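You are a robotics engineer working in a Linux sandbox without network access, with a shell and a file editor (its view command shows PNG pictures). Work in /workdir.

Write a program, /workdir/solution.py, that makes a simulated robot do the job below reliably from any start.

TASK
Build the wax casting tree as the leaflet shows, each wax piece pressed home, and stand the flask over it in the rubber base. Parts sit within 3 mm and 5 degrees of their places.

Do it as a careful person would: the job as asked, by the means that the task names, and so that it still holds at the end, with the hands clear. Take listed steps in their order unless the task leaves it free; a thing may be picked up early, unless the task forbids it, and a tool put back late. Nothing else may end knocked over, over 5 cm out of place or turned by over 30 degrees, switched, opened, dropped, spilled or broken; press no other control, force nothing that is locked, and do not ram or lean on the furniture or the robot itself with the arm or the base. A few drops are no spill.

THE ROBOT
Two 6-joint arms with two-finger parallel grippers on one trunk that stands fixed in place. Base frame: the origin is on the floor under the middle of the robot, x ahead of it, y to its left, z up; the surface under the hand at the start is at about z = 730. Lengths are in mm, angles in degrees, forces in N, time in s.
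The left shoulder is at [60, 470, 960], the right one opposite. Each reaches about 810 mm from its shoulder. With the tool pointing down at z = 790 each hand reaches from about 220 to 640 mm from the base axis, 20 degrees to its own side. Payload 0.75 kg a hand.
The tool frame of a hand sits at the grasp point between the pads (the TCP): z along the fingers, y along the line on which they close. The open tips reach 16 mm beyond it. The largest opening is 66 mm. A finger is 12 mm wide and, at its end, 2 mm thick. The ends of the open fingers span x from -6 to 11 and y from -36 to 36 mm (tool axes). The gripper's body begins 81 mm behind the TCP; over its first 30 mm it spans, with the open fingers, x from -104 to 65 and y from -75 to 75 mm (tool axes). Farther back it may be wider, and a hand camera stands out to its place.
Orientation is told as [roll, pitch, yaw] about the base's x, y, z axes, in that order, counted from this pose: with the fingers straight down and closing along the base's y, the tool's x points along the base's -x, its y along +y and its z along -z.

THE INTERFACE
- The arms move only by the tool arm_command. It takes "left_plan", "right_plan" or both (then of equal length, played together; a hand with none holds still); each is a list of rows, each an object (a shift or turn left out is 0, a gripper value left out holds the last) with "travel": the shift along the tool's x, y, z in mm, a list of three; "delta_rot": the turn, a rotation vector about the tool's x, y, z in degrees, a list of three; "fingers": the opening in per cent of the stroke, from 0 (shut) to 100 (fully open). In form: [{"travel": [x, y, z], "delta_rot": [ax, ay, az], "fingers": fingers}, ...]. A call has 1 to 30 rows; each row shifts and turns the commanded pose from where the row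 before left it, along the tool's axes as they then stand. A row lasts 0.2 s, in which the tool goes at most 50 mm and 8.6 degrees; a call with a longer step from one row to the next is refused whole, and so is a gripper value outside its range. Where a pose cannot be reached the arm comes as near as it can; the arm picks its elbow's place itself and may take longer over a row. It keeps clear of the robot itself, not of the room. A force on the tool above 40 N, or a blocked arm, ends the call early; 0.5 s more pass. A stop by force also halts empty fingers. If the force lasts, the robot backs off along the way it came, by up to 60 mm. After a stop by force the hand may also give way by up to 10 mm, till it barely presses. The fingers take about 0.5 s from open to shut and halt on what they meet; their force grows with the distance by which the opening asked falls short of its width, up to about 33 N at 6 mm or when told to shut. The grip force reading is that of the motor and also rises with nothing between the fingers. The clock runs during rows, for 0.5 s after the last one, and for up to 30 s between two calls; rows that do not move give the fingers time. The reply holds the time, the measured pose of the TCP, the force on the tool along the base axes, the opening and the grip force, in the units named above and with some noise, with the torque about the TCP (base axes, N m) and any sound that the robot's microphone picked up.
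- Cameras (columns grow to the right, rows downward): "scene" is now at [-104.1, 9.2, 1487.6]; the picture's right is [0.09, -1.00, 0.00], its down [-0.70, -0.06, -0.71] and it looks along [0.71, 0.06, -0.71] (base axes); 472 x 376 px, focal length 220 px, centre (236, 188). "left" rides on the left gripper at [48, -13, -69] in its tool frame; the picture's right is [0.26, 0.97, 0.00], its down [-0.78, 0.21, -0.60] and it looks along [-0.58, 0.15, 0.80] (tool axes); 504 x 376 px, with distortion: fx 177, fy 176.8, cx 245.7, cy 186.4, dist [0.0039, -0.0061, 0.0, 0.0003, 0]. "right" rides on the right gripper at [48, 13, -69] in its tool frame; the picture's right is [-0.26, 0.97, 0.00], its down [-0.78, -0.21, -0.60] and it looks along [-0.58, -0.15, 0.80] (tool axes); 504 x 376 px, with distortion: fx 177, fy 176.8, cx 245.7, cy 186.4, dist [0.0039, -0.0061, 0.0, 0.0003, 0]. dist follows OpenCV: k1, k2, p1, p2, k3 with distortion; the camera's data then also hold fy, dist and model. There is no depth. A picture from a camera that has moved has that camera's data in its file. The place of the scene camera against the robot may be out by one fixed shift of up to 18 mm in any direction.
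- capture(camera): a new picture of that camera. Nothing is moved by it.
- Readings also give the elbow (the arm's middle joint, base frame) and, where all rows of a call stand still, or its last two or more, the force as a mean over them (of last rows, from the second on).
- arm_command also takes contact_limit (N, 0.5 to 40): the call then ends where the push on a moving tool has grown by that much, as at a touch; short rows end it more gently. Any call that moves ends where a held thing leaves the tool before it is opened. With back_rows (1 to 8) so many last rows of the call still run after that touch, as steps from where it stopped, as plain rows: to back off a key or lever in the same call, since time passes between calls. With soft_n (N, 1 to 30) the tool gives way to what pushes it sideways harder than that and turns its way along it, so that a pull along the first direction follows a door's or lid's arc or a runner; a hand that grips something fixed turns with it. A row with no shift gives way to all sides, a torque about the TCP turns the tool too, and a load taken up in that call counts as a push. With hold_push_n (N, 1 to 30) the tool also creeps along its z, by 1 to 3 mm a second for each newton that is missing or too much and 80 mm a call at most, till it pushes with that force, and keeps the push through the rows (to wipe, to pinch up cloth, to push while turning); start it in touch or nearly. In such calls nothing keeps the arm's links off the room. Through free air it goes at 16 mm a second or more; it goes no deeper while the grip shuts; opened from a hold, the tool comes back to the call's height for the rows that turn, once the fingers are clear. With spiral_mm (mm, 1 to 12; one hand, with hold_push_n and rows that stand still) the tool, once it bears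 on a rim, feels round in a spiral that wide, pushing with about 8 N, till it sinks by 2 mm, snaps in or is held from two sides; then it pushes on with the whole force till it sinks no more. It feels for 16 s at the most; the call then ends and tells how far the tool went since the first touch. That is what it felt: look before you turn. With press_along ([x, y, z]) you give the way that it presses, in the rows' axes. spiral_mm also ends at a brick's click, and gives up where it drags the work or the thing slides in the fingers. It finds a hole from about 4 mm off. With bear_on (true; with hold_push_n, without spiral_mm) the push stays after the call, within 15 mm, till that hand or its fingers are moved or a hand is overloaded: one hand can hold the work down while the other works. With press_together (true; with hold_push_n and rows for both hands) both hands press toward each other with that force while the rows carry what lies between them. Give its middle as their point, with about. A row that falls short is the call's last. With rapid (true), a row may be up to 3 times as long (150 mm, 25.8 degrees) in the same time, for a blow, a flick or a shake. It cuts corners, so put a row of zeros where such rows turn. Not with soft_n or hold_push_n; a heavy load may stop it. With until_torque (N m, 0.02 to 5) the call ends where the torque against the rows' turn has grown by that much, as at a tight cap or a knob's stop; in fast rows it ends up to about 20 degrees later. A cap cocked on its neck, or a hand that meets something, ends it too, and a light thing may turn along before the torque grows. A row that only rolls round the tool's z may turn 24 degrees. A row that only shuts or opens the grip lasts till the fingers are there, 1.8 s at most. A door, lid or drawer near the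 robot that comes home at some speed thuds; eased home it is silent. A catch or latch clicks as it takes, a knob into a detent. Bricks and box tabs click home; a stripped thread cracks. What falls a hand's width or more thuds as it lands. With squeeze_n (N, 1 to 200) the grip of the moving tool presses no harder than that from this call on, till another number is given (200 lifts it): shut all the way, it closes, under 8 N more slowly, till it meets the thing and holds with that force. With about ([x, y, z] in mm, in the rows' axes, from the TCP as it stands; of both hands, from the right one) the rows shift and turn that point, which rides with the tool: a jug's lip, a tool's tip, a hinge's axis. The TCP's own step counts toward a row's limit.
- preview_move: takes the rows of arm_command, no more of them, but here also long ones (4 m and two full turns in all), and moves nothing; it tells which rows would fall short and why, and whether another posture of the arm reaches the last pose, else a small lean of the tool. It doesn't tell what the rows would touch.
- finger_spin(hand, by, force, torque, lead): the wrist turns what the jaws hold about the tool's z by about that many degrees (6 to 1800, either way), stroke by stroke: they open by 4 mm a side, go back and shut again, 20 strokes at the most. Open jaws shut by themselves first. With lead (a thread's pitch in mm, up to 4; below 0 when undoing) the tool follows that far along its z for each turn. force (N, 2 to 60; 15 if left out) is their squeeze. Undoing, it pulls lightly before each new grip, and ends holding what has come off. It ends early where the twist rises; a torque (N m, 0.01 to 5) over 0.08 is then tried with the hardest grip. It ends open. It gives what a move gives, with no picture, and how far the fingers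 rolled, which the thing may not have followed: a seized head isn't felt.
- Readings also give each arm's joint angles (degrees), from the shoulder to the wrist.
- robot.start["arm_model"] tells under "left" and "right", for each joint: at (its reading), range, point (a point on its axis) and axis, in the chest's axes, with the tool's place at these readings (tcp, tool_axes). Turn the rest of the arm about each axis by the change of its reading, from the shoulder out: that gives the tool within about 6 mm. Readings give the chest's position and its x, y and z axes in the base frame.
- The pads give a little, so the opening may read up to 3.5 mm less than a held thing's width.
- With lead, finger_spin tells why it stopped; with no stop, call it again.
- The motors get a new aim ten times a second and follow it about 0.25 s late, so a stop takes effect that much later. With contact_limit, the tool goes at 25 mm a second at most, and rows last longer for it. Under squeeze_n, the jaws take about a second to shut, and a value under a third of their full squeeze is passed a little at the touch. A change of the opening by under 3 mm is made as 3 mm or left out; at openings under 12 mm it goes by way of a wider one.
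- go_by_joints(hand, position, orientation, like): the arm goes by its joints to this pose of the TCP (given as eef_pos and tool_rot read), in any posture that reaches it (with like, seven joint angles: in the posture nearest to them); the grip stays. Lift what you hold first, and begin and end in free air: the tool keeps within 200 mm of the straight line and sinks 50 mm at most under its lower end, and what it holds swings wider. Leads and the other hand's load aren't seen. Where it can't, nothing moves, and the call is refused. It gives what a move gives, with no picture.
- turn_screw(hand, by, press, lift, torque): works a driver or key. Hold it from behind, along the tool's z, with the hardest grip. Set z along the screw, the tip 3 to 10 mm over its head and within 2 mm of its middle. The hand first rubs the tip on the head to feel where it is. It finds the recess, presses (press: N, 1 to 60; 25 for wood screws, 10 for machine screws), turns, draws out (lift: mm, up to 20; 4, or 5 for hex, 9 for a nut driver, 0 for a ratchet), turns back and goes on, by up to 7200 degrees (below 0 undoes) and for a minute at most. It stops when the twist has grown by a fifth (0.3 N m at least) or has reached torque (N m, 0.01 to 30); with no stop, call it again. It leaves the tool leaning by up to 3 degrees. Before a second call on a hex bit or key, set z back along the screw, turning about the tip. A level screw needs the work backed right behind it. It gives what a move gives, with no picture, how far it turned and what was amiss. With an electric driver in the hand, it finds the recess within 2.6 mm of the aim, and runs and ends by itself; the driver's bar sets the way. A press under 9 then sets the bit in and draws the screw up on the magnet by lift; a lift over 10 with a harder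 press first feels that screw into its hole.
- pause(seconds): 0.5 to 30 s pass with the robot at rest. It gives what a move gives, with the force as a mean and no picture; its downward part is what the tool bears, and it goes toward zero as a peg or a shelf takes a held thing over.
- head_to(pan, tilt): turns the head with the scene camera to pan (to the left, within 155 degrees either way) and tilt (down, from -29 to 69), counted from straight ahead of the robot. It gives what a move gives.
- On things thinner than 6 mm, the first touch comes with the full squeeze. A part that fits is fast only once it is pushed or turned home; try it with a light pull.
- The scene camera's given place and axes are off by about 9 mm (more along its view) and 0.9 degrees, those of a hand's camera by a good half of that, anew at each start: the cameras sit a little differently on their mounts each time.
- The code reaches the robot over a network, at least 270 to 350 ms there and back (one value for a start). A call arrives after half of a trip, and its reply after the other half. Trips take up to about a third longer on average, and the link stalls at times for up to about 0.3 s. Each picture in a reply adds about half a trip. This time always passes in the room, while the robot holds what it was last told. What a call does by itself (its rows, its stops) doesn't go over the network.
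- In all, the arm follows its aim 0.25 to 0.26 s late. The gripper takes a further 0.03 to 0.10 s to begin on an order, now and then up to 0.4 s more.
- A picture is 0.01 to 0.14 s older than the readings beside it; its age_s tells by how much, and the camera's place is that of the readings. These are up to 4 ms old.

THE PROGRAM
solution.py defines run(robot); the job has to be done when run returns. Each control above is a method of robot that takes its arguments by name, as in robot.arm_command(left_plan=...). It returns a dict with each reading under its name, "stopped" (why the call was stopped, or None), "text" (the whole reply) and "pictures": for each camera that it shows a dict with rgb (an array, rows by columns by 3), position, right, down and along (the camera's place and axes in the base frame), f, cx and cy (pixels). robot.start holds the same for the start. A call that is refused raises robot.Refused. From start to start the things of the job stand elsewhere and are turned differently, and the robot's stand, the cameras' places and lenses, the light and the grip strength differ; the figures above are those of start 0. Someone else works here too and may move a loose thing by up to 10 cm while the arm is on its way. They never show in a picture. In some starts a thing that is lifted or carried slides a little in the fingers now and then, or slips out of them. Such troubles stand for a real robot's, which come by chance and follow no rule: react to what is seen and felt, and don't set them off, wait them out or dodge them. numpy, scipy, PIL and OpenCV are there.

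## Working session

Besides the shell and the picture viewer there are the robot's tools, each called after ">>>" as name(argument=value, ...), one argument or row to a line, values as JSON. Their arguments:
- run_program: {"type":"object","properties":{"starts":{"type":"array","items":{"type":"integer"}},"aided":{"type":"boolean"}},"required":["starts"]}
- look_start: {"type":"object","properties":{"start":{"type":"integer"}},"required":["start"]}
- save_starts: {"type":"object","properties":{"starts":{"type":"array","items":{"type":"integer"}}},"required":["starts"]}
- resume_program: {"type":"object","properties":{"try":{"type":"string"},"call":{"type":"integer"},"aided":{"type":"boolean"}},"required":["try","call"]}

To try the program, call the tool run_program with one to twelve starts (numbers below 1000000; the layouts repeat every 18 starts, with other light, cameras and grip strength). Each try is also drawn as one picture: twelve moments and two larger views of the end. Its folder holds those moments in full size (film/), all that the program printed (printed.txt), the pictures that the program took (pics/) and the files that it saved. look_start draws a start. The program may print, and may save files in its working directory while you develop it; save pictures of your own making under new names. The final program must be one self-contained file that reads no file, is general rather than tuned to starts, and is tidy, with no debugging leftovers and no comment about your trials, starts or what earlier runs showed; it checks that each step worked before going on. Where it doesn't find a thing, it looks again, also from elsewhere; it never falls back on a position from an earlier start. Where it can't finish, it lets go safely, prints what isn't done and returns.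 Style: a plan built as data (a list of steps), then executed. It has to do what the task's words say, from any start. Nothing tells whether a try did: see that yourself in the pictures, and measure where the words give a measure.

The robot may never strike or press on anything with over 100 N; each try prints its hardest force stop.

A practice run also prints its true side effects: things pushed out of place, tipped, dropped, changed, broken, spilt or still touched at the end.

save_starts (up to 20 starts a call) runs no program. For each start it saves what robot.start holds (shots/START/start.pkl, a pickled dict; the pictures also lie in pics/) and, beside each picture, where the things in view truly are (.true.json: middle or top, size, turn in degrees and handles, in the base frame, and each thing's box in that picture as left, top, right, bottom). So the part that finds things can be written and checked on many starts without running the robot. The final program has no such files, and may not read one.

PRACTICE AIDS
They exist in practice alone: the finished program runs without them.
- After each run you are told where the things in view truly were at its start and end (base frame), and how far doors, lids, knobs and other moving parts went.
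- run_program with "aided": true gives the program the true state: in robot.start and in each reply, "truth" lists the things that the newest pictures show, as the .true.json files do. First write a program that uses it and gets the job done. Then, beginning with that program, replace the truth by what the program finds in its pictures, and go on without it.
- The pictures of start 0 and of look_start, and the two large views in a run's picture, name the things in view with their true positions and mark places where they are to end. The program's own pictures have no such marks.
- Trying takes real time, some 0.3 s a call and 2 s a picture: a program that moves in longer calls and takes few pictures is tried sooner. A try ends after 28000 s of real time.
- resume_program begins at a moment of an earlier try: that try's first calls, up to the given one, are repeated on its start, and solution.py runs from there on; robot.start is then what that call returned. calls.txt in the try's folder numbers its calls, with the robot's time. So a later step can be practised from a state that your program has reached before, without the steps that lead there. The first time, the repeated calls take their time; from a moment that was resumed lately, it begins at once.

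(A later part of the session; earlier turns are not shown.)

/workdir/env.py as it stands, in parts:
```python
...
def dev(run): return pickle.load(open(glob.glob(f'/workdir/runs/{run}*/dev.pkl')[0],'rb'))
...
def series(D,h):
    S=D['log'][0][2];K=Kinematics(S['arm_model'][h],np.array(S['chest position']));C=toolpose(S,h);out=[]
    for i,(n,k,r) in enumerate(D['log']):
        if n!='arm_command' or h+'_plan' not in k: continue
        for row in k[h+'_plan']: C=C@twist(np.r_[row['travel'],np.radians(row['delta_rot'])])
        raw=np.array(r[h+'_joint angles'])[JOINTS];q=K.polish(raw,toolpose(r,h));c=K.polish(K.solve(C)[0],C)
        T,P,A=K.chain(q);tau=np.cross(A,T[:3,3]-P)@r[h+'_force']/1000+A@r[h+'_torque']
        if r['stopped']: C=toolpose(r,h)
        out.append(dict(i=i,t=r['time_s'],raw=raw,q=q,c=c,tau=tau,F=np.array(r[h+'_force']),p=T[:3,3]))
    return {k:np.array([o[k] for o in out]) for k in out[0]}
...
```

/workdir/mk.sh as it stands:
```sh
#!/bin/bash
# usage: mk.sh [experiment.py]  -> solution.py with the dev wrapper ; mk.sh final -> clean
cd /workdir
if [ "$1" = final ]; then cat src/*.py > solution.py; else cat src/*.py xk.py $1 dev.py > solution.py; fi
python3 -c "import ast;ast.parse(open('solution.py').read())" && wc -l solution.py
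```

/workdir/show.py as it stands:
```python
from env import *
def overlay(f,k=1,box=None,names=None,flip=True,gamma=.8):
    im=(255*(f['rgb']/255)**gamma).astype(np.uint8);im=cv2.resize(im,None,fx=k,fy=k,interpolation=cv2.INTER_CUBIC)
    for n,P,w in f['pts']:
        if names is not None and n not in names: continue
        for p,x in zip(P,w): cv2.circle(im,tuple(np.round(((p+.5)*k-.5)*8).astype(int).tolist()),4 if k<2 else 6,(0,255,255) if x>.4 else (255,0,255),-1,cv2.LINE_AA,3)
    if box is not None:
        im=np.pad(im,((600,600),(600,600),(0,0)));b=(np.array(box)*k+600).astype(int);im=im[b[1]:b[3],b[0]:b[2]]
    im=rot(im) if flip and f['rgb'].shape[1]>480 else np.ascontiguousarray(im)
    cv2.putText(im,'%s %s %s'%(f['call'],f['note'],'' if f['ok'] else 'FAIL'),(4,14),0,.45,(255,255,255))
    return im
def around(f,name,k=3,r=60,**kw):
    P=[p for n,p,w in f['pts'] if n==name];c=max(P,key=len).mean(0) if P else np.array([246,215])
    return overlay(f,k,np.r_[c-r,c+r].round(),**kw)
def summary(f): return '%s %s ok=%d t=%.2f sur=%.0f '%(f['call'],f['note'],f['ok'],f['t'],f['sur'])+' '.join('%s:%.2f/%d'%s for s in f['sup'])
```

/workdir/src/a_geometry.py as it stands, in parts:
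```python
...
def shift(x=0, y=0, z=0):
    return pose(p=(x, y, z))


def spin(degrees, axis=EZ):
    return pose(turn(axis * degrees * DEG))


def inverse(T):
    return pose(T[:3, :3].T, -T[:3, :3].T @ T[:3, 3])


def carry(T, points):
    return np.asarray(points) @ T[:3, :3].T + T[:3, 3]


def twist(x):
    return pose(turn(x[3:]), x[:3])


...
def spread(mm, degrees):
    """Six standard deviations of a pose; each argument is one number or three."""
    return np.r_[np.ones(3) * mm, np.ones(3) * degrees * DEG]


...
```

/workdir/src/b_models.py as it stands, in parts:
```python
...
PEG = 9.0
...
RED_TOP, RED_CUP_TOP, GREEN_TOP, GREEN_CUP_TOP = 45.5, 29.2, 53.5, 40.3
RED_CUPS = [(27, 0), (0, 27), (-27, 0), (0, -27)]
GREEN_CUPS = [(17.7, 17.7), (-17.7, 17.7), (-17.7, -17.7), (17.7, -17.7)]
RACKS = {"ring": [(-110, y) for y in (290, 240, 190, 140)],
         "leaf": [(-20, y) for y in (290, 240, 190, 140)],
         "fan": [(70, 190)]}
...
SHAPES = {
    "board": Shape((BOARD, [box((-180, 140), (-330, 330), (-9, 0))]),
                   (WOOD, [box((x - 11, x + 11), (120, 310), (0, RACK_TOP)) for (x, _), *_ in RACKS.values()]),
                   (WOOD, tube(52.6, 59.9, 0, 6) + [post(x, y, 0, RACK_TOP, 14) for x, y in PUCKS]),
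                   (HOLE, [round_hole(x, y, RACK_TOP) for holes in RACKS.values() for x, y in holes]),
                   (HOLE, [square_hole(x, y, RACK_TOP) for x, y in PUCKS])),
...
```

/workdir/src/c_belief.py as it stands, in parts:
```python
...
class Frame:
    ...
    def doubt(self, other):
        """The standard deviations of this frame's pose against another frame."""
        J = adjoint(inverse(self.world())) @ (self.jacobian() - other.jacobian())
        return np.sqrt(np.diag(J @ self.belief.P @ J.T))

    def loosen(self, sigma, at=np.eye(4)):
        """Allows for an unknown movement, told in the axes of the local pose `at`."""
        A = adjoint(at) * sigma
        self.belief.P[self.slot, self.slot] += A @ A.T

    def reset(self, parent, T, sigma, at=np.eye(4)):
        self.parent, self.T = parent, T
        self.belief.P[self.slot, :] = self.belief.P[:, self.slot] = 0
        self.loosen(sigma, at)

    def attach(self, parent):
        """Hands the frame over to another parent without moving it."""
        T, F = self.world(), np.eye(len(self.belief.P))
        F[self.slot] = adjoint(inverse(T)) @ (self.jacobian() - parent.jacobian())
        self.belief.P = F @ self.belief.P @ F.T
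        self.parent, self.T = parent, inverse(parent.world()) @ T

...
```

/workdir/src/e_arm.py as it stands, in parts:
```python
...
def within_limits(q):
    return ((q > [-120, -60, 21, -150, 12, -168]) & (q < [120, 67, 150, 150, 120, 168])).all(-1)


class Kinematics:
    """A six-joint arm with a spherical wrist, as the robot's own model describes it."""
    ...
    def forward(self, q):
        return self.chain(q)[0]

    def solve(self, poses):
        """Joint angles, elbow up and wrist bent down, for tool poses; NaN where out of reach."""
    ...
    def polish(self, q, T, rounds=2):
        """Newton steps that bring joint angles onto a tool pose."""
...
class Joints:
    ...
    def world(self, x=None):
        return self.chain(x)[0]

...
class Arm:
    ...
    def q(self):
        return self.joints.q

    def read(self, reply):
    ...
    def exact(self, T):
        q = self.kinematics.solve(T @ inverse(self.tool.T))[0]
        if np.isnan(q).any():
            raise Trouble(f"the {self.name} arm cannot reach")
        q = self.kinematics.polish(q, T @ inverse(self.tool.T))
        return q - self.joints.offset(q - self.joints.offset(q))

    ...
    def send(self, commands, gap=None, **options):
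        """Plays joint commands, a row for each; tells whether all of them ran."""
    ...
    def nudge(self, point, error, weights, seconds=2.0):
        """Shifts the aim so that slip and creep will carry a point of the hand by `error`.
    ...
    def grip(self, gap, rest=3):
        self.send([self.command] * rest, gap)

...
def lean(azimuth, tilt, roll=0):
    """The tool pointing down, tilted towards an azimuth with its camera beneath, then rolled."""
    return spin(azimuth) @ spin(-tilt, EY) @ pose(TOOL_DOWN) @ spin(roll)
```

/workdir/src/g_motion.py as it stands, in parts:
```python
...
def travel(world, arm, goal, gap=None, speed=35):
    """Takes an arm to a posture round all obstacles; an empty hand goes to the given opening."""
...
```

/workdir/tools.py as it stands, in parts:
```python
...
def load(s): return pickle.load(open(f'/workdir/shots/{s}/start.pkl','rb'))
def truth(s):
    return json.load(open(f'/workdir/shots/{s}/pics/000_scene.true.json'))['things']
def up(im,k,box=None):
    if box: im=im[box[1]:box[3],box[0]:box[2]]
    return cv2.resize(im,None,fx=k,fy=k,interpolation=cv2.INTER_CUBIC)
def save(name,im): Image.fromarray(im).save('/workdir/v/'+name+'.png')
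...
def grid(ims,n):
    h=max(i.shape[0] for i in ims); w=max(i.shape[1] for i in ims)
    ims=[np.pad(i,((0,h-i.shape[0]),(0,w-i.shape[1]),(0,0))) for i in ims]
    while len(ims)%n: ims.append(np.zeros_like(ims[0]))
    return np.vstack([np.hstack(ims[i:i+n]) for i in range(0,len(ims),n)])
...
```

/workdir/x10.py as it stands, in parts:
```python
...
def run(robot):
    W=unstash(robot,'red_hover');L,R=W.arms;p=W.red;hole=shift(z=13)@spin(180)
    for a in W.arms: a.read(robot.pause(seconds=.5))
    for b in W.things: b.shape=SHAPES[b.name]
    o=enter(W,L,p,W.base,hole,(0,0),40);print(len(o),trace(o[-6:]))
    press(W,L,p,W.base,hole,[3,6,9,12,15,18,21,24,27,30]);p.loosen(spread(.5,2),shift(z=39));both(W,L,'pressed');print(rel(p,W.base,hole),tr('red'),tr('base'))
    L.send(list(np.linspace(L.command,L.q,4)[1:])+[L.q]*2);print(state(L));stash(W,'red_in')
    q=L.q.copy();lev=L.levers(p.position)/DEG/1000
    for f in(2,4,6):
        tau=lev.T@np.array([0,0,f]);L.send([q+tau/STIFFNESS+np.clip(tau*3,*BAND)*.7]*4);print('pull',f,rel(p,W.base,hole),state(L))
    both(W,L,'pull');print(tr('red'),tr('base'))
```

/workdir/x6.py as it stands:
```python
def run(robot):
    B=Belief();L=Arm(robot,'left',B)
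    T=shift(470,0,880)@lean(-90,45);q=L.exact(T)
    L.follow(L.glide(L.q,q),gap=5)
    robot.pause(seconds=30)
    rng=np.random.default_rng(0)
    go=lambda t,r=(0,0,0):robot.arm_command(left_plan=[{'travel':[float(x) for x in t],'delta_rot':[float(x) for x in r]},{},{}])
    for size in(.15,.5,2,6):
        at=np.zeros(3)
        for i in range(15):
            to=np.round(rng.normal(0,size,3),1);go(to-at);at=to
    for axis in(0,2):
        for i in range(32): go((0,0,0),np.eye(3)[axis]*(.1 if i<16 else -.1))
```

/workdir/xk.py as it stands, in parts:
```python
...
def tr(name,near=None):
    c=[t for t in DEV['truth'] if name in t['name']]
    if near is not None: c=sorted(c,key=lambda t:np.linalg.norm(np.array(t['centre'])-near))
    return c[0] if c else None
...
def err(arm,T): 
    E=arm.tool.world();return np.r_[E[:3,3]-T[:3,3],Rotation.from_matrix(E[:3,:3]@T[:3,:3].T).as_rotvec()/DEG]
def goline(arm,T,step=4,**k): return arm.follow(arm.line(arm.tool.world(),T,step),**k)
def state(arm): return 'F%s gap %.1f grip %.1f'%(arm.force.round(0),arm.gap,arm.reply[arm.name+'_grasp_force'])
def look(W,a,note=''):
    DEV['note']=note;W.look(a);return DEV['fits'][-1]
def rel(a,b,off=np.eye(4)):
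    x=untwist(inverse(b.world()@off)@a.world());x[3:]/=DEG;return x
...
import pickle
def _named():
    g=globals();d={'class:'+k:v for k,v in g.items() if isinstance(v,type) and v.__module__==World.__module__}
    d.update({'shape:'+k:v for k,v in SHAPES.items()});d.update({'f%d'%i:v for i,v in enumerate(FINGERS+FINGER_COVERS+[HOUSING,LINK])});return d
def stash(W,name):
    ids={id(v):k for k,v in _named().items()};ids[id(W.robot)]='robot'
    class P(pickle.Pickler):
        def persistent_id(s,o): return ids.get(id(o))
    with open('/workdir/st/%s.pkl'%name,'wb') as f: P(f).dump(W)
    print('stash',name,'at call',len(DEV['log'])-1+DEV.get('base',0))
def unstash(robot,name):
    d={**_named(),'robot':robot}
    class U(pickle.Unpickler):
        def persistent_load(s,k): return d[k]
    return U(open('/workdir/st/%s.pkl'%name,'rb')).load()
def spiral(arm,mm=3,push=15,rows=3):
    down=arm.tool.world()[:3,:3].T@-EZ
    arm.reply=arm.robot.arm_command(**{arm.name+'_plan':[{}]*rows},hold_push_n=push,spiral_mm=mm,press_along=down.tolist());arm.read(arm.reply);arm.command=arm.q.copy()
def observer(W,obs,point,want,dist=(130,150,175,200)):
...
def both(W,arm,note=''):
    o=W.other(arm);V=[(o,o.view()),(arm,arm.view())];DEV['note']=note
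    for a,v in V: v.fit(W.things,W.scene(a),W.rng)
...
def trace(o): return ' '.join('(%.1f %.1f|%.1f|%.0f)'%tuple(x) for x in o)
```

```bash
cd /workdir; python3 - <<'EOF'
from env import *
D=dev('019')
for i,(n,k,r) in enumerate(D['log']):
    if 'snap' in r.get('text',''): print(i,[x for x in r if x not in('text',)],r.get('heard'));print(r['text'])
print(D['log'][0][2]['arm_model']['left']['range'])
EOF
sed -n 64,70p runs/019_start12/calls.txt; sed -n 90,96p runs/019_start12/calls.txt
```

```text
66 ['stopped', 'time_s', 'left_eef_pos', 'left_tool_rot', 'left_force', 'left_mean force', 'left_torque', 'left_finger_gap', 'left_grasp_force', 'left_joint angles', 'left_elbow', 'right_eef_pos', 'right_tool_rot', 'right_force', 'right_mean force', 'right_torque', 'right_finger_gap', 'right_grasp_force', 'right_joint angles', 'right_elbow', "left joints allow a turn about the tool's z of", 'chest position', 'chest axes', 'head pan, tilt', 'heard', 'truth', 'pictures'] snap
time_s: 153.9
left_eef_pos: [468.7, -25.3, 802.4]
left_tool_rot: [4.2, -32.7, -72.5]
left_force: [-0.8, 0.8, 13.5]
left_mean force: [-0.86, 0.41, 14.37]
left_torque: [0.16, 0.15, -0.04]
left_finger_gap: 12.2
left_grasp_force: 22.9
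left_joint angles: [47.6, 50.6, 0.0, 66.0, 17.1, 32.9, -35.6]
left_elbow: [241.9, 271.1, 1105.0]
right_eef_pos: [392.8, -70.8, 804.8]
right_tool_rot: [-0.3, -40.7, 33.3]
right_force: [-1.0, 0.6, -0.5]
right_mean force: [0.01, -0.32, 0.45]
right_torque: [-0.02, 0.01, -0.02]
right_finger_gap: 66.1
right_grasp_force: 0.1
right_joint angles: [55.8, 31.0, 0.0, 109.3, -84.6, 14.9, 101.9]
right_elbow: [175.0, -299.7, 1187.1]
left joints allow a turn about the tool's z of: [140.0, -210.0]
chest position: [-0.2, 0.0, 960.1]
chest axes: [[1.0, 0.0, 0.0002], [0.0, 1.0, 0.0], [-0.0002, 0.0, 1.0]]
head pan, tilt: [-8.3, 57.8]
heard: snap
[[-175.0, 175.0], [-104.0, 70.0], [0.0, 0.0], [2.0, 178.0], [-175.0, 175.0], [-105.0, 126.0], [-175.0, 175.0]]
64 111.8 s arm_command
65 113.2 s arm_command
66 114.7 s arm_command
67 116.2 s arm_command
68 116.6 s capture
69 117.2 s capture
70 119.8 s arm_command
90 148.2 s arm_command
91 150.1 s arm_command
92 152.1 s arm_command
93 153.9 s arm_command
94 155.9 s arm_command
95 157.8 s arm_command
96 159.7 s arm_command
```

```bash
cd /workdir; cat > x11.py <<'EOF'
def run(robot):
    W=unstash(robot,'red_hover');L,R=W.arms;p=W.red;hole=shift(z=13)@spin(180)
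    r=robot.pause(seconds=.5)
    for a in W.arms: a.read(r)
    for b in W.things: b.shape=SHAPES[b.name]
    L.command=L.q.copy();L.send([L.q]);print(state(L),L.q)
    # the robot's own command is unknown after a resume: rebuild it from the force readings
    L.command=L.q+np.array(LAG);L.send(list(np.linspace(L.command,L.q,4)[1:])+[L.q]*2);print(state(L))
    p.reset(W.base,hole,spread((.15,.15,.2),(.5,.5,1.5)));L.held=None
    L.grip(30);goline(L,L.tool.world()@shift(z=-40));look(W,L,'free');print(tr('red'),tr('base'))
    travel(W,L,L.exact(shift(380,300,850)@lean(-90,40)),gap=24);look(W,L,'far')
    p=W.pieces['ring'][0];G=shift(0,0,31)@lean(-90,45)@shift(-3,0,-11)
    goal=lambda h=0:shift(z=h)@p.world()@G
    travel(W,L,L.exact(goal(25)),gap=24);look(W,L,'hover')
    goline(L,goal());look(W,L,'at');print(err(L,goal()))
    L.grip(0,4);print(state(L));p.attach(L.tool);L.held=p;p.loosen(spread(.5,1.5),shift(z=31))
    goline(L,shift(z=25)@L.tool.world());look(W,L,'up');print(rel(p,L.tool,inverse(G)))
    hole=shift(0,27,RED_CUP_TOP-PEG)@spin(180)
    goal=lambda h=0:shift(z=h)@W.red.world()@hole@inverse(p.T)
    travel(W,L,L.exact(goal(30)));look(W,L,'back')
    travel(W,R,observer(W,R,carry(W.red.world()@hole,[0,0,12]),-170));both(W,L,'obs')
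    for h in(18,15):
        goline(L,goal(h),relax=False);both(W,L,'h');print(rel(p,W.red,hole),p.doubt(W.red)[:3])
    stash(W,'ring_hover')
    for off in[(0,0),(0,0),(1,0),(-1,0),(0,1),(0,-1),(2,0),(-2,0),(0,2),(0,-2),(1.5,1.5),(-1.5,-1.5)]:
        H=W.red.world()@hole@shift(z=PEG);pos=lambda:p.position-H[:3,3];o=[]
        tgt=lambda h:shift(*off,h)@H@inverse(p.T)
        goline(L,tgt(3),2,relax=False);o.append([*pos(),L.force[2]])
        for k in range(7):
            e=np.r_[off,-4]-pos();e[2]=max(e[2],-1.8)
            L.nudge(p.position,e,np.array([1,1,.8]));o.append([*pos(),L.force[2]])
            if pos()[2]<-3 or L.force[2]>5: break
        print(off,trace(o));both(W,L,'down');print('   seen',pos().round(1),rel(p,L.tool,inverse(G)))
        goline(L,shift(z=10-pos()[2])@L.tool.world());p.loosen(spread(.1,.7),shift(z=31));both(W,L,'up')
EOF
python3 - <<'EOF'
from env import *
D=dev('019');W=None
S=D['log'][0][2]
import pickle
# commanded joints at call 66 of the dev log: replay from the stash
src=open('xk.py').read();exec(src[src.index('def _named'):src.index('def spiral')])
class Rb: pass
W=unstash(Rb(),'red_hover');L=W.left;C=L.kinematics.forward(L.command)
for n,k,r in D['log'][1:67]:
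    for row in k.get('left_plan',[]): C=C@twist(np.r_[row.get('travel',[0]*3),np.radians(row.get('delta_rot',[0]*3))])
c=L.kinematics.polish(L.kinematics.solve(C)[0],C);L.read(r);print(c-L.q,L.lag)
open('x11.py','a').write('LAG=%r\n'%(c-L.q).round(2).tolist())
EOF
./mk.sh x11.py
```

```text
[ 0.1   2.02  1.24  0.21  0.24 -0.33] [-0.12  3.53  0.85  0.02 -0.16 -0.  ]
1128 solution.py
```

>>> resume_program(
  try="019_start12",
  call=93,
  aided=true,
)

```text
start 12: the program ran to its end; ended at 444 s after 176 calls; force stops 0; side effects: wax ring0 is still touched; picture: runs/020_start12/film.png
truly, at the start (base frame, mm): steel casting flask middle [464.0, -207.0, 809.0], turned 14.0 degrees; red wax tier middle [333.0, -1.0, 762.0], turned -168.0 degrees; green wax tier middle [451.0, -351.0, 766.0], turned -56.0 degrees; beeswax ring middle [360.0, 260.0, 762.0], turned -90.0 degrees; beeswax ring middle [360.0, 210.0, 762.0], turned -90.0 degrees; beeswax ring middle [360.0, 160.0, 762.0], turned -90.0 degrees; beeswax ring middle [360.0, 110.0, 762.0], turned -90.0 degrees; beeswax leaf middle [450.0, 260.0, 765.0], turned -90.0 degrees; beeswax leaf middle [450.0, 210.0, 765.0], turned -90.0 degrees; beeswax leaf middle [450.0, 160.0, 765.0], turned -90.0 degrees; beeswax leaf middle [450.0, 110.0, 765.0], turned -90.0 degrees; rubber sprue base middle [470.0, -30.0, 750.0], turned -90.0 degrees; casting kit board middle [450.0, -30.0, 741.0], turned -90.0 degrees; striped cloth middle [465.0, 463.0, 757.0], its own corners [[564.0, 511.0, 748.0], [596.0, 466.0, 744.0], [375.0, 345.0, 730.0], [369.0, 514.0, 730.0]], 29% lying open
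truly, at the end (base frame, mm): steel casting flask middle [464.0, -207.0, 809.0], turned 14.0 degrees; red wax tier middle [469.0, -31.0, 774.0], turned -180.0 degrees; green wax tier middle [451.0, -351.0, 766.0], turned -56.0 degrees; beeswax ring middle [467.0, -57.0, 809.0], turned -86.0 degrees; rubber sprue base middle [469.0, -31.0, 750.0], turned -89.0 degrees; casting kit board middle [450.0, -30.0, 741.0], turned -90.0 degrees; casting tree leaflet middle [728.0, -30.0, 863.0], turned -90.0 degrees
 0.27] [0.11 0.42 0.18]
stash ring_hover at call 27
(0, 0) (2.2 0.3|4.2|-5) (0.4 0.0|1.2|-5) (-0.1 0.3|-1.1|-5) (-0.1 -0.2|-1.5|-4) (0.4 -0.8|-1.1|-3) (1.0 -0.0|-1.2|-3) (0.8 -0.1|-1.4|-3) (0.5 -0.3|-2.0|-2)
   seen [ 0.  -0.8 -1.9] [ 0.51 -0.85 -0.77 -2.36 -1.25 -2.63]
(0, 0) (-1.5 1.9|-0.7|3) (0.0 -0.7|-1.6|4) (0.1 -0.9|-1.7|3) (0.1 -1.0|-2.0|4) (0.1 -1.1|-2.1|4) (-0.0 -1.5|-2.5|3) (-0.0 -1.6|-2.6|4) (-0.1 -1.7|-2.7|3)
   seen [-0.3 -2.  -2.4] [ 0.51 -1.54 -0.75 -3.12 -1.49 -3.37]
(1, 0) (-0.3 0.4|2.3|3) (0.3 1.0|-0.5|3) (1.2 -0.4|-1.1|3) (1.3 -0.6|-1.1|3) (1.3 -0.7|-1.1|4) (1.6 -0.8|-1.1|4) (1.7 -0.9|-1.1|4) (1.6 -1.2|-1.2|4)
   seen [ 1.5 -1.3 -1.2] [ 0.47 -1.94 -0.74 -3.86 -1.49 -4.14]
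(-1, 0) (-0.9 1.5|-0.4|3) (-1.1 -0.1|-1.4|3) (-1.2 -0.5|-1.4|2) (-1.3 -0.5|-1.4|3) (-1.3 -0.5|-1.4|3) (-1.3 -0.5|-1.4|2) (-0.9 -0.7|-1.5|3) (-0.8 -0.8|-1.6|5)
   seen [-1.1 -1.3 -1.2] [ 0.42 -2.1  -0.74 -3.79 -1.62 -4.12]
(0, 1) (0.5 0.9|1.4|-5) (0.3 1.5|-0.8|-5) (0.2 1.3|-1.3|-3) (0.5 0.7|-1.3|-2) (0.6 0.6|-1.4|-1) (0.7 0.3|-1.5|1) (0.6 0.4|-1.5|-1) (0.8 0.3|-1.5|2)
   seen [ 0.4 -0.1 -1.2] [ 0.37 -2.34 -0.79 -4.11 -1.64 -4.4 ]
(0, -1) (0.6 0.6|2.7|3) (1.1 -0.1|2.3|2) (-0.2 -1.5|0.4|3) (0.1 -2.2|0.7|4) (0.3 -1.6|-0.6|3) (0.3 -1.3|-1.2|3) (0.2 -1.2|-1.6|4) (0.3 -1.1|-1.4|4)
   seen [ 0.  -1.5 -1.4] [ 0.21 -2.2  -0.85 -3.78 -1.5  -4.75]
(2, 0) (2.7 0.4|1.5|4) (1.7 0.3|-1.2|4) (2.7 -0.7|-1.2|3) (2.8 -0.9|-1.3|3) (2.8 -0.9|-1.3|2) (2.8 -0.8|-1.2|2) (2.8 -0.9|-1.2|2) (2.8 -0.9|-1.2|2)
   seen [ 2.4 -0.6 -1.2] [ 0.15 -2.19 -0.84 -3.68 -1.39 -5.1 ]
(-2, 0) (-1.9 1.0|2.5|3) (-2.7 0.8|-0.1|2) (-1.8 0.4|-1.2|3) (-1.7 0.1|-1.3|5) (-1.6 -0.1|-1.3|6)
   seen [-1.9 -0.4 -1.2] [ 0.17 -2.14 -0.86 -3.51 -1.54 -4.53]
(0, 2) (0.1 0.6|2.7|4) (-1.5 2.7|-0.7|2) (0.2 3.6|-2.7|3) (1.3 3.1|-2.5|3) (1.2 3.0|-4.0|4)
   seen [ 1.2  3.3 -4.1] [ 0.18 -2.25 -0.86 -3.82 -1.55 -5.13]
(0, -2) (-1.3 -1.2|1.3|3) (-1.1 -2.5|-0.4|3) (1.0 -1.9|-0.2|3) (0.9 -3.0|-0.1|3) (0.5 -2.7|-0.6|1) (0.0 -2.3|-1.9|2) (-0.1 -2.3|-2.0|3) (-0.1 -3.0|-2.7|3)
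   seen [-0.1 -2.8 -2.6] [-0.02 -2.13 -0.89 -3.73 -1.22 -4.29]
(1.5, 1.5) (1.6 0.6|3.1|0) (1.8 1.1|1.6|1) (2.1 0.9|1.5|1) (1.2 1.6|-0.6|1) (1.8 1.0|-0.8|2) (1.8 0.9|-1.3|4) (1.9 0.9|-1.3|5) (2.0 0.9|-1.3|4)
   seen [ 1.6  0.8 -1.2] [ 0.07 -2.14 -0.86 -3.72 -1.36 -4.76]
(-1.5, -1.5) (-0.6 -1.7|4.8|3) (-0.1 -1.9|4.7|3) (-0.6 -1.9|4.1|0) (-0.8 -1.8|3.7|0) (-3.0 0.4|0.0|-0) (-2.1 -0.9|-1.7|5) (-1.0 -1.9|-1.6|5)
   seen [-1.4 -2.2 -1.4] [-0.04 -2.21 -0.86 -3.88 -1.11 -4.81]
```

```bash
cd /workdir; head -12 runs/020_start12/printed.txt; cat > t30.py <<'EOF'
from show import *
D=dev('020');F=D['fits']
for i,f in enumerate(F[:16]): print(i,summary(f))
sel=[f for f in F if f['note']=='down']
def crop(f,k=5,r=32):
    T=[T for n,T in f['poses'] if n=='ring'][0];p=carry(inverse(f['cam']),carry(T,[0,0,8]));c=p[:2]/p[2]*177+[246,187]
    return overlay(f,k,np.r_[c-r,c+r].round())
save('v/a.png',grid([crop(sel[2*i+j]) for i in(0,1,2,8,9,4) for j in(0,1)],4))
EOF
python3 t30.py; cat tools.py | head -40
```

```text
F[-1.  1. 15.] gap 12.2 grip 23.0 [ 47.55  50.62  65.96  17.29  32.91 -35.86]
F[-8.  7.  2.] gap 12.2 grip 22.9
{'name': 'red wax tier', 'centre': [469.0, -29.0, 774.0], 'size': [64.0, 64.0, 46.0], 'yaw': 179.0, 'tilt': 0, 'foot_top_z': [752.0, 797.0]} {'name': 'rubber sprue base', 'centre': [469.0, -29.0, 750.0], 'size': [104.0, 104.0, 22.0], 'yaw': -90.0, 'tilt': 0, 'foot_top_z': [739.0, 761.0]}
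[-1.78 -1.45  0.31 -0.05  0.12 -0.21]
F[-3. -0.  0.] gap 6.7 grip 22.8
[ 0.58  0.08 -0.73 -1.82  0.39  0.94]
[-0.29  1.58 12.23  0.46  0.02 -0.5 ] [0.13 0.46 0.19]
[-1.48  0.97 10.2   0.54  0.38  0.27] [0.11 0.42 0.18]
stash ring_hover at call 27
(0, 0) (2.2 0.3|4.2|-5) (0.4 0.0|1.2|-5) (-0.1 0.3|-1.1|-5) (-0.1 -0.2|-1.5|-4) (0.4 -0.8|-1.1|-3) (1.0 -0.0|-1.2|-3) (0.8 -0.1|-1.4|-3) (0.5 -0.3|-2.0|-2)
   seen [ 0.  -0.8 -1.9] [ 0.51 -0.85 -0.77 -2.36 -1.25 -2.63]
(0, 0) (-1.5 1.9|-0.7|3) (0.0 -0.7|-1.6|4) (0.1 -0.9|-1.7|3) (0.1 -1.0|-2.0|4) (0.1 -1.1|-2.1|4) (-0.0 -1.5|-2.5|3) (-0.0 -1.6|-2.6|4) (-0.1 -1.7|-2.7|3)
0 6 free ok=1 t=0.45 sur=5 board:0.66/208 base:0.85/85 red:0.65/326
1 8 far ok=1 t=0.68 sur=7 board:0.74/303 base:0.91/21 ring:0.71/89 ring:0.74/66 ring:0.43/35 leaf:0.75/68 leaf:0.73/61 leaf:0.63/41 fan:0.41/44 red:0.71/32
2 10 hover ok=1 t=0.61 sur=11 board:0.76/274 base:0.79/20 ring:0.63/105 ring:0.67/74 ring:0.79/50 ring:0.85/37 leaf:0.76/74 leaf:0.68/61 leaf:0.75/34 fan:0.58/53
3 12 at ok=1 t=0.47 sur=7 board:0.70/223 base:0.78/24 ring:0.70/94 ring:0.74/47 ring:0.57/45 ring:0.75/46 leaf:0.87/66 leaf:0.65/35 fan:0.88/8
4 15 up ok=1 t=0.76 sur=8 board:0.71/261 base:1.00/9 ring:0.86/66 ring:0.38/24 ring:0.65/8 leaf:0.81/71 leaf:0.72/58 leaf:0.66/48 leaf:0.60/24 fan:0.61/51
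5 17 back ok=1 t=0.64 sur=8 board:0.53/114 base:0.87/55 ring:0.59/98 red:0.72/360
6 20 obs ok=1 t=0.47 sur=13 board:0.76/169 base:0.66/46 red:0.79/191 green:0.91/121
7 21 obs ok=1 t=0.39 sur=5 board:0.53/103 base:0.92/55 ring:0.63/99 red:0.72/351
8 23 h ok=1 t=0.39 sur=2 board:0.72/171 base:0.71/46 red:0.80/193 green:0.83/121
9 24 h ok=1 t=0.41 sur=2 board:0.59/99 base:0.90/56 ring:0.69/92 red:0.70/409
10 26 h ok=1 t=0.39 sur=2 board:0.74/168 base:0.69/50 red:0.79/193 green:0.83/120
11 27 h ok=1 t=0.43 sur=5 board:0.60/98 base:0.91/58 ring:0.71/89 red:0.71/423
12 36 down ok=1 t=0.35 sur=2 board:0.75/171 base:0.65/46 red:0.79/194 green:0.84/119
13 37 down ok=1 t=0.41 sur=1 board:0.59/110 base:0.91/59 ring:0.75/74 red:0.70/437
14 39 up ok=1 t=0.38 sur=1 board:0.73/171 base:0.72/50 red:0.77/200 green:0.84/122
15 40 up ok=1 t=0.41 sur=3 board:0.59/103 base:0.96/51 ring:0.70/91 red:0.73/397
import pickle, json, numpy as np, cv2
from PIL import Image
def load(s): return pickle.load(open(f'/workdir/shots/{s}/start.pkl','rb'))
def truth(s):
    return json.load(open(f'/workdir/shots/{s}/pics/000_scene.true.json'))['things']
def up(im,k,box=None):
    if box: im=im[box[1]:box[3],box[0]:box[2]]
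    return cv2.resize(im,None,fx=k,fy=k,interpolation=cv2.INTER_CUBIC)
def save(name,im): Image.fromarray(im).save('/workdir/v/'+name+'.png')
def rot(im): return np.ascontiguousarray(im[::-1,::-1])
def rd(p): return np.array(Image.open(p).convert('RGB'))
def grid(ims,n):
    h=max(i.shape[0] for i in ims); w=max(i.shape[1] for i in ims)
    ims=[np.pad(i,((0,h-i.shape[0]),(0,w-i.shape[1]),(0,0))) for i in ims]
    while len(ims)%n: ims.append(np.zeros_like(ims[0]))
    return np.vstack([np.hstack(ims[i:i+n]) for i in range(0,len(ims),n)])
def plot(series,w=500,h=260,title='',line=True):
    im=np.full((h,w,3),255,np.uint8)
    X=np.concatenate([s[0] for s in series]);Y=np.concatenate([s[1] for s in series])
    x0,x1,y0,y1=X.min(),X.max()+1e-9,Y.min(),Y.max()+1e-9
    f=lambda x,y:(int(45+(x-x0)/(x1-x0)*(w-55)),int(h-20-(y-y0)/(y1-y0)*(h-40)))
    for y in np.linspace(y0,y1,5):
        cv2.line(im,f(x0,y),f(x1,y),(225,225,225));cv2.putText(im,'%.2f'%y,(0,f(x0,y)[1]),0,.38,(0,0,0))
    for x in np.linspace(x0,x1,5): cv2.putText(im,'%.1f'%x,(f(x,y0)[0]-15,h-5),0,.38,(0,0,0))
    for s,c in zip(series,[(220,0,0),(0,0,220),(0,150,0),(200,0,200),(0,160,160),(160,120,0)]*5):
        P=[f(x,y) for x,y in zip(*s)]
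        for p in P: cv2.circle(im,p,2,c,-1)
        if line:
            for a,b in zip(P,P[1:]): cv2.line(im,a,b,c)
    cv2.putText(im,title,(50,12),0,.45,(0,0,0))
    return imTraceback (most recent call last):
  File "/workdir/t30.py", line 8, in <module>
    save('v/a.png',grid([crop(sel[2*i+j]) for i in(0,1,2,8,9,4) for j in(0,1)],4))
    ~~~~^^^^^^^^^^^^^^^^^^^^^^^^^^^^^^^^^^^^^^^^^^^^^^^^^^^^^^^^^^^^^^^^^^^^^^^^^^
  File "/workdir/tools.py", line 9, in save
    def save(name,im): Image.fromarray(im).save('/workdir/v/'+name+'.png')
                       ~~~~~~~~~~~~~~~~~~~~~~~~^^^^^^^^^^^^^^^^^^^^^^^^^^^
    fp = builtins.open(filename, "w+b")
FileNotFoundError: [Errno 2] No such file or directory: '/workdir/v/v/a.png.png'
```

```bash
cd /workdir; sed -i "s#'v/a.png'#'a'#" t30.py; cat >> t30.py <<'EOF'
save('b',grid([overlay(sel[0],1.5),overlay(sel[1],1.5)],2))
EOF
python3 t30.py >/dev/null
```

```text
(no output)
```

View /workdir/v/a.png

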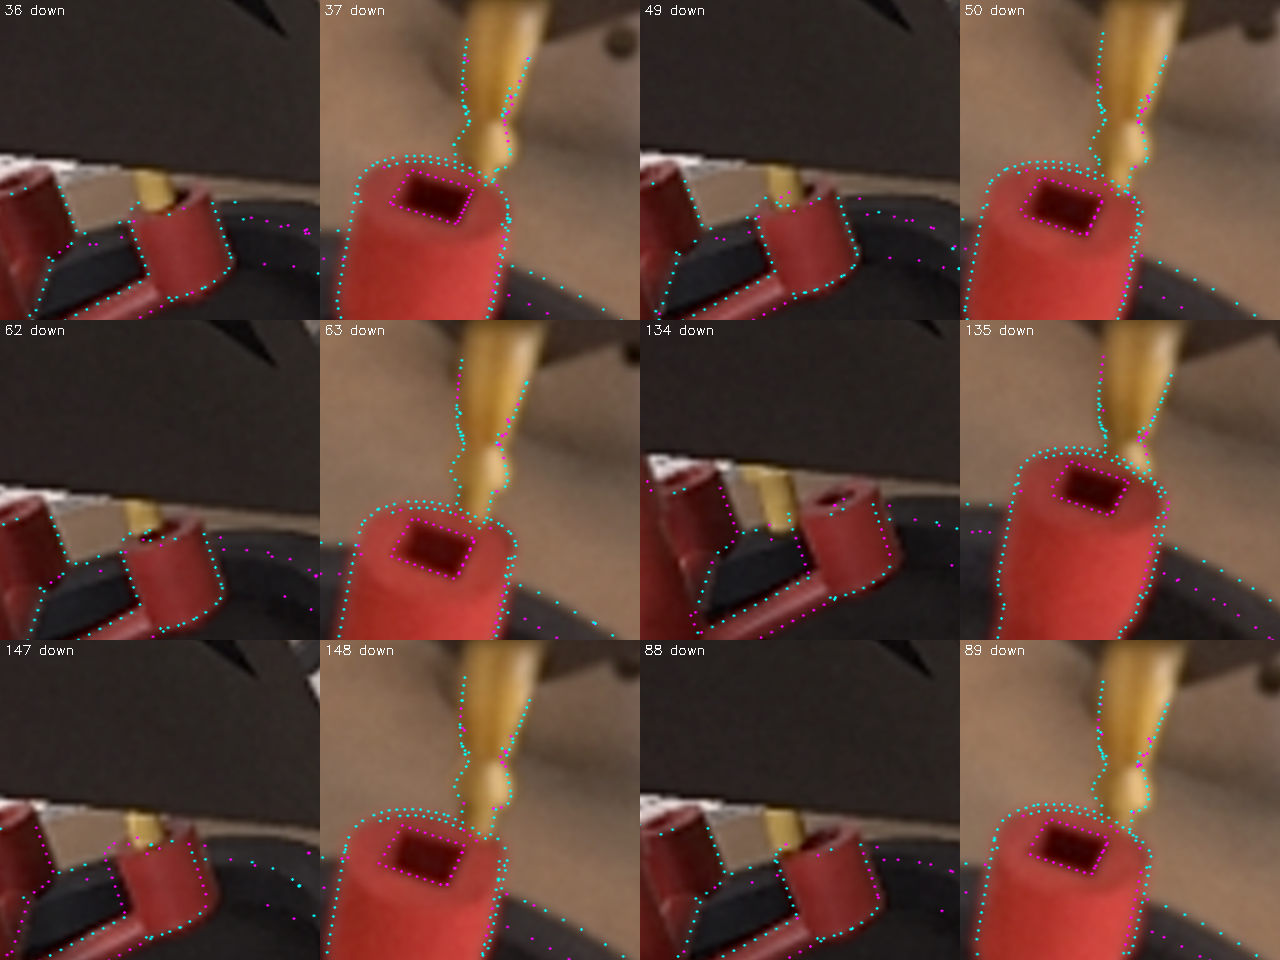

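View /workdir/v/b.png

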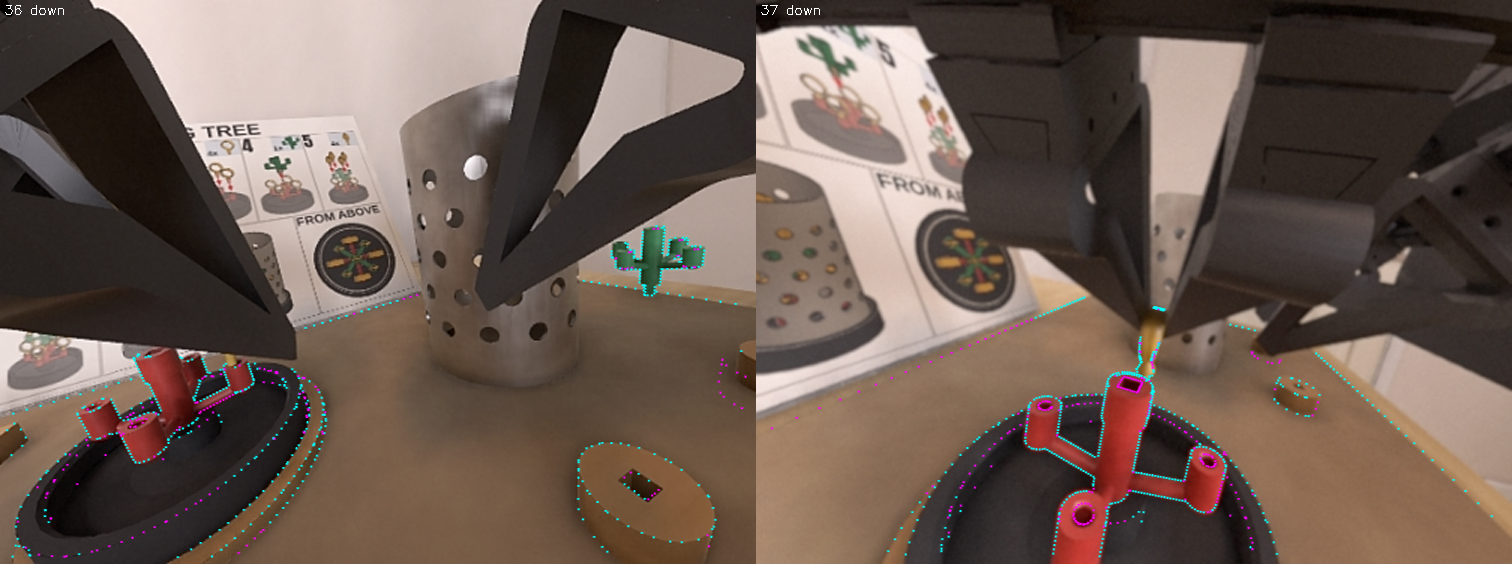

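```bash
cd /workdir; cat > t31.py <<'EOF'
from env import *
from tools import load
S=load(12);K={h:Kinematics(S['arm_model'][h],np.array(S['chest position'])) for h in('left','right')}
def elbow(h,T):
    q=K[h].solve(T)[0]
    if np.isnan(q).any(): return 0
    e=q[2];q[2]=50
    return e if within_limits(q) else -1
G=lambda az,t,z:shift(0,0,z)@lean(az,t)@shift(-3,0,-11)
for b in [(470,70),(420,-80),(520,-180),(570,20),(570,-30),(470,-30),(470,-80),(520,-130),(470,-130)]:
    B=shift(*b,739);print(b)
    for h,az in(('left',-90),('right',90)):
        s=''
        for t in(45,52,60):
            for turn_ in(0,25,40):
                Tb=B@spin(-np.sign(az)*turn_)
                seats=[shift(x,y,33.2)@G(az,t,31) for x,y in RED_CUPS]+[shift(x,y,80.8)@G(az,t,31) for x,y in GREEN_CUPS]+[shift(z=94)@G(az,t,33)]
                s+=' %3.0f'%min(elbow(h,Tb@T) for T in seats)
            s+=' |'
        s+='  picks'
        for t in(45,52,60):
            for m in(0,25):
                s+=' %3.0f'%min(elbow(h,B@shift(x,y,5)@G(az-np.sign(az)*m,t,31)) for hs in RACKS.values() for x,y in hs)
            s+=' |'
        print('  %5s'%h,s)
EOF
python3 t31.py
```

```text
(470, 70)
   left   77  91  -1 |  81  96  -1 |  83  99  -1 |  picks  85 102 |  85  -1 |  84  -1 |
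  right   33  55  -1 |  44  -1  -1 |  51  69  -1 |  picks   0  -1 |  -1  -1 |  -1  -1 |
(420, -80)
   left   52  -1  -1 |  59  -1  -1 |  65  -1  -1 |  picks  86  -1 |  88  -1 |  -1  -1 |
  right   92 104  -1 |  95 108  -1 |  97 111  -1 |  picks  -1  -1 |  -1  -1 |  -1  -1 |
(520, -180)
   left    0   0   0 |   0   0   0 |   0  -1  -1 |  picks   0  -1 |   0  57 |  -1  -1 |
  right   77  94 100 |  79  98 104 |  79 101 108 |  picks   0  -1 |   0  -1 |  -1  -1 |
(570, 20)
   left   -1  48  55 |  -1  57  -1 |  -1  63  -1 |  picks  -1  67 |  -1  71 |  -1  74 |
  right   -1  -1  39 |  -1  44  -1 |  -1  52  -1 |  picks   0  -1 |   0  -1 |   0  -1 |
(570, -30)
   left   -1  -1  -1 |  -1  -1  -1 |  -1  48  -1 |  picks  -1  62 |  -1  66 |  -1  69 |
  right   -1  51  58 |  -1  59  -1 |  -1  66  -1 |  picks  -1  -1 |  -1  -1 |  -1  -1 |
(470, -30)
   left   52  69  -1 |  58  75  -1 |  63  80  -1 |  picks  77  94 |  78  -1 |  79  -1 |
  right   69  84  -1 |  73  88  -1 |  76  92  -1 |  picks   0  -1 |  -1  -1 |  -1  -1 |
(470, -80)
   left   -1  51  53 |  39  -1  -1 |  47  -1  -1 |  picks  71  87 |  73  -1 |  74  -1 |
  right   79  93  -1 |  82  97  -1 |  84 101  -1 |  picks   0  -1 |  -1  -1 |  -1  -1 |
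(520, -130)
   left    0  -1   0 |   0  -1  -1 |  -1  -1  -1 |  picks  -1  -1 |  -1  68 |  -1  72 |
  right   71  88  -1 |  74  92  98 |  75  96  -1 |  picks  -1  -1 |  -1  -1 |  -1  -1 |
(470, -130)
   left   -1   0  -1 |  -1  -1  -1 |   0  -1  -1 |  picks  61  -1 |  64  -1 |  66  -1 |
  right   87 100  -1 |  89 104  -1 |  90 108  -1 |  picks   0  -1 |   0  -1 |  -1  -1 |
```

```bash
cd /workdir; cat > t31.py <<'EOF'
from env import *
from tools import load
S=load(12);K={h:Kinematics(S['arm_model'][h],np.array(S['chest position'])) for h in('left','right')}
def sh(h,Ts):
    q=K[h].solve(np.array(Ts));s=q[:,1].copy();q[:,1]=0
    s[~within_limits(q)]=99
    return s.min()
G=lambda az,t,z:shift(0,0,z)@lean(az,t)@shift(-3,0,-11)
for b in [(470,70),(420,-80),(520,-180),(570,20),(570,-30),(470,-30),(470,-80),(520,-130),(470,-130)]:
    B=shift(*b,739);print(b)
    for h,az in(('left',-90),('right',90)):
        s=''
        for turn_ in(0,15,25,35,45):
            Tb=B@spin(-np.sign(az)*turn_);v=[]
            for seats in([shift(x,y,33.2) for x,y in RED_CUPS],[shift(x,y,80.8) for x,y in GREEN_CUPS]+[shift(z=96)]):
                v.append(max(sh(h,[Tb@T@G(az,t,31) for t in range(25,61,5)]) for T in seats))
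            s+=' %2.0f/%2.0f'%tuple(v)
        s+='  picks'
        for hs in RACKS.values():
            for x,y in hs:
                s+=' %2.0f/%2.0f'%tuple(sh(h,[B@shift(x,y,5)@G(az-np.sign(az)*m,t,31) for t in range(25,61,5) for m in ms]) for ms in((0,),(10,20,25)))
            s+=' |'
        print('  %5s'%h,s)
EOF
python3 t31.py
```

```text
(470, 70)
   left  46/41 41/36 40/34 39/32 40/32  picks 18/14 19/15 21/17 23/20 | 29/24 29/25 31/27 33/29 | 43/38 |
  right  63/59 57/52 56/49 55/49 56/49  picks 99/99 99/99 99/99 72/68 | 99/99 99/99 99/99 99/99 | 99/99 |
(420, -80)
   left  56/52 53/47 52/45 52/45 52/45  picks 19/16 22/20 26/24 30/29 | 27/24 31/27 34/30 38/34 | 45/39 |
  right  38/34 35/29 34/27 33/26 34/27  picks 65/63 56/54 49/47 43/41 | 99/73 67/61 58/53 51/47 | 74/63 |
(520, -180)
   left  99/99 99/99 99/99 99/99 99/99  picks 35/31 39/35 44/40 50/45 | 46/40 51/44 56/49 63/54 | 99/61 |
  right  46/41 40/36 38/33 36/30 35/28  picks 59/54 52/48 46/42 41/37 | 78/64 66/57 58/51 53/46 | 99/64 |
(570, 20)
   left  78/71 62/58 58/53 56/50 56/49  picks 31/26 32/28 34/30 37/33 | 43/38 45/39 47/41 51/43 | 70/55 |
  right  99/99 68/64 64/58 61/55 63/54  picks 99/99 99/99 99/99 99/68 | 99/99 99/99 99/99 99/99 | 99/99 |
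(570, -30)
   left  99/99 70/66 65/60 63/56 63/56  picks 32/28 34/30 37/33 41/36 | 45/39 47/41 51/43 54/46 | 76/57 |
  right  74/69 60/56 57/52 55/49 56/48  picks 99/99 99/99 99/68 67/59 | 99/99 99/99 99/99 99/74 | 99/99 |
(470, -30)
   left  57/53 52/47 50/44 50/44 50/43  picks 21/17 23/20 27/23 30/27 | 31/27 33/29 36/32 40/35 | 49/42 |
  right  50/46 45/40 44/38 43/36 43/37  picks 99/99 72/68 61/58 53/51 | 99/99 99/99 78/67 65/58 | 99/99 |
(470, -80)
   left  65/61 59/54 57/51 57/50 57/50  picks 23/20 27/23 30/27 35/32 | 33/29 36/32 40/35 44/39 | 53/45 |
  right  45/40 40/36 39/33 38/31 39/31  picks 72/68 61/58 53/51 47/44 | 99/99 78/67 65/58 57/51 | 99/71 |
(520, -130)
   left  99/99 99/99 99/73 99/68 99/70  picks 32/28 35/31 39/35 44/40 | 43/37 46/40 51/44 56/49 | 70/56 |
  right  49/44 43/39 41/36 39/33 39/32  picks 68/62 59/54 52/48 46/42 | 99/76 78/64 66/57 58/51 | 99/72 |
(470, -130)
   left  99/99 69/63 66/59 67/59 66/60  picks 27/23 30/27 35/32 39/37 | 36/32 40/35 44/39 49/43 | 57/49 |
  right  41/36 37/32 35/29 34/27 34/27  picks 61/58 53/51 47/44 41/38 | 78/67 65/58 57/51 51/45 | 77/62 |
```

```bash
cd /workdir; python3 - <<'EOF'
from tools import *
ims=[]
for s in (1,3,4,7,10,13,16,17):
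    S=load(s);im=S['pictures']['scene']['rgb'];t=[x for x in truth(s) if 'board' in x['name']][0];b=t['box'];c=((b[0]+b[2])//2,(b[1]+b[3])//2)
    ims.append(up(im,3,(max(c[0]-125,0),max(c[1]-65,0),c[0]+125,c[1]+55)));print(s,S['head pan, tilt'],S['left_eef_pos'],S['right_eef_pos'],t['centre'],t['yaw'])
save('a',grid(ims,2))
for s in range(18):
    S=load(s);t=[x for x in truth(s) if 'board' in x['name']][0];print(s,S['left_eef_pos'],S['right_eef_pos'],t['centre'],t['yaw'],S['pictures']['scene']['f'])
EOF
```

```text
1 [-13.2, 58.7] [366.5, 201.8, 1031.7] [334.4, -117.2, 982.8] [400.0, -80.0, 741.0] -90.0
3 [-22.6, 57.0] [317.5, 158.4, 1058.8] [327.6, -134.6, 1014.9] [400.0, -80.0, 741.0] -90.0
4 [-0.6, 55.4] [283.3, 61.0, 1057.1] [404.2, -273.0, 1011.4] [500.0, -180.0, 741.0] -90.0
7 [-3.9, 50.3] [266.6, 114.3, 1066.7] [337.1, -108.2, 1047.8] [550.0, -30.0, 741.0] -90.0
10 [-9.4, 43.3] [423.1, 287.7, 1016.7] [349.6, -55.6, 1008.6] [450.0, 20.0, 741.0] -90.0
13 [5.4, 62.7] [412.9, 368.2, 1055.0] [350.9, -47.7, 1009.8] [400.0, 20.0, 741.0] -90.0
16 [-14.8, 59.4] [316.5, 160.0, 1081.3] [368.9, -198.0, 1034.0] [450.0, -80.0, 741.0] -90.0
17 [-4.5, 49.4] [336.5, 248.7, 1077.1] [284.2, -58.8, 1077.7] [450.0, 20.0, 741.0] -90.0
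0 [433.2, 390.6, 991.5] [289.3, -4.2, 950.7] [450.0, 70.0, 741.0] -90.0 219.5
1 [366.5, 201.8, 1031.7] [334.4, -117.2, 982.8] [400.0, -80.0, 741.0] -90.0 244.4
2 [424.6, 265.2, 1028.7] [275.9, -90.1, 1068.2] [400.0, -30.0, 741.0] -90.0 208.4
3 [317.5, 158.4, 1058.8] [327.6, -134.6, 1014.9] [400.0, -80.0, 741.0] -90.0 201.9
4 [283.3, 61.0, 1057.1] [404.2, -273.0, 1011.4] [500.0, -180.0, 741.0] -90.0 214.9
5 [341.8, 299.4, 1039.1] [289.8, -11.1, 1069.2] [450.0, 70.0, 741.0] -90.0 225.2
6 [395.1, 305.1, 976.0] [277.5, -86.0, 1078.9] [550.0, 20.0, 741.0] -90.0 198.7
7 [266.6, 114.3, 1066.7] [337.1, -108.2, 1047.8] [550.0, -30.0, 741.0] -90.0 177.4
8 [372.9, 190.0, 1022.9] [344.4, -82.9, 1026.0] [450.0, -30.0, 741.0] -90.0 245.4
9 [334.9, 114.4, 1006.0] [325.6, -137.5, 1004.2] [450.0, -80.0, 741.0] -90.0 239.2
10 [423.1, 287.7, 1016.7] [349.6, -55.6, 1008.6] [450.0, 20.0, 741.0] -90.0 182.7
11 [318.3, 156.1, 1030.8] [309.7, -171.5, 1062.2] [500.0, -130.0, 741.0] -90.0 230.5
12 [397.5, 276.8, 1046.2] [284.2, -57.0, 1034.0] [450.0, -30.0, 741.0] -90.0 218.1
13 [412.9, 368.2, 1055.0] [350.9, -47.7, 1009.8] [400.0, 20.0, 741.0] -90.0 229.0
14 [371.9, 192.3, 1034.3] [394.8, -136.1, 972.9] [400.0, -30.0, 741.0] -90.0 243.1
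15 [334.7, 114.8, 1011.8] [334.6, -115.1, 978.6] [450.0, -130.0, 741.0] -90.0 194.8
16 [316.5, 160.0, 1081.3] [368.9, -198.0, 1034.0] [450.0, -80.0, 741.0] -90.0 227.8
17 [336.5, 248.7, 1077.1] [284.2, -58.8, 1077.7] [450.0, 20.0, 741.0] -90.0 202.6
```

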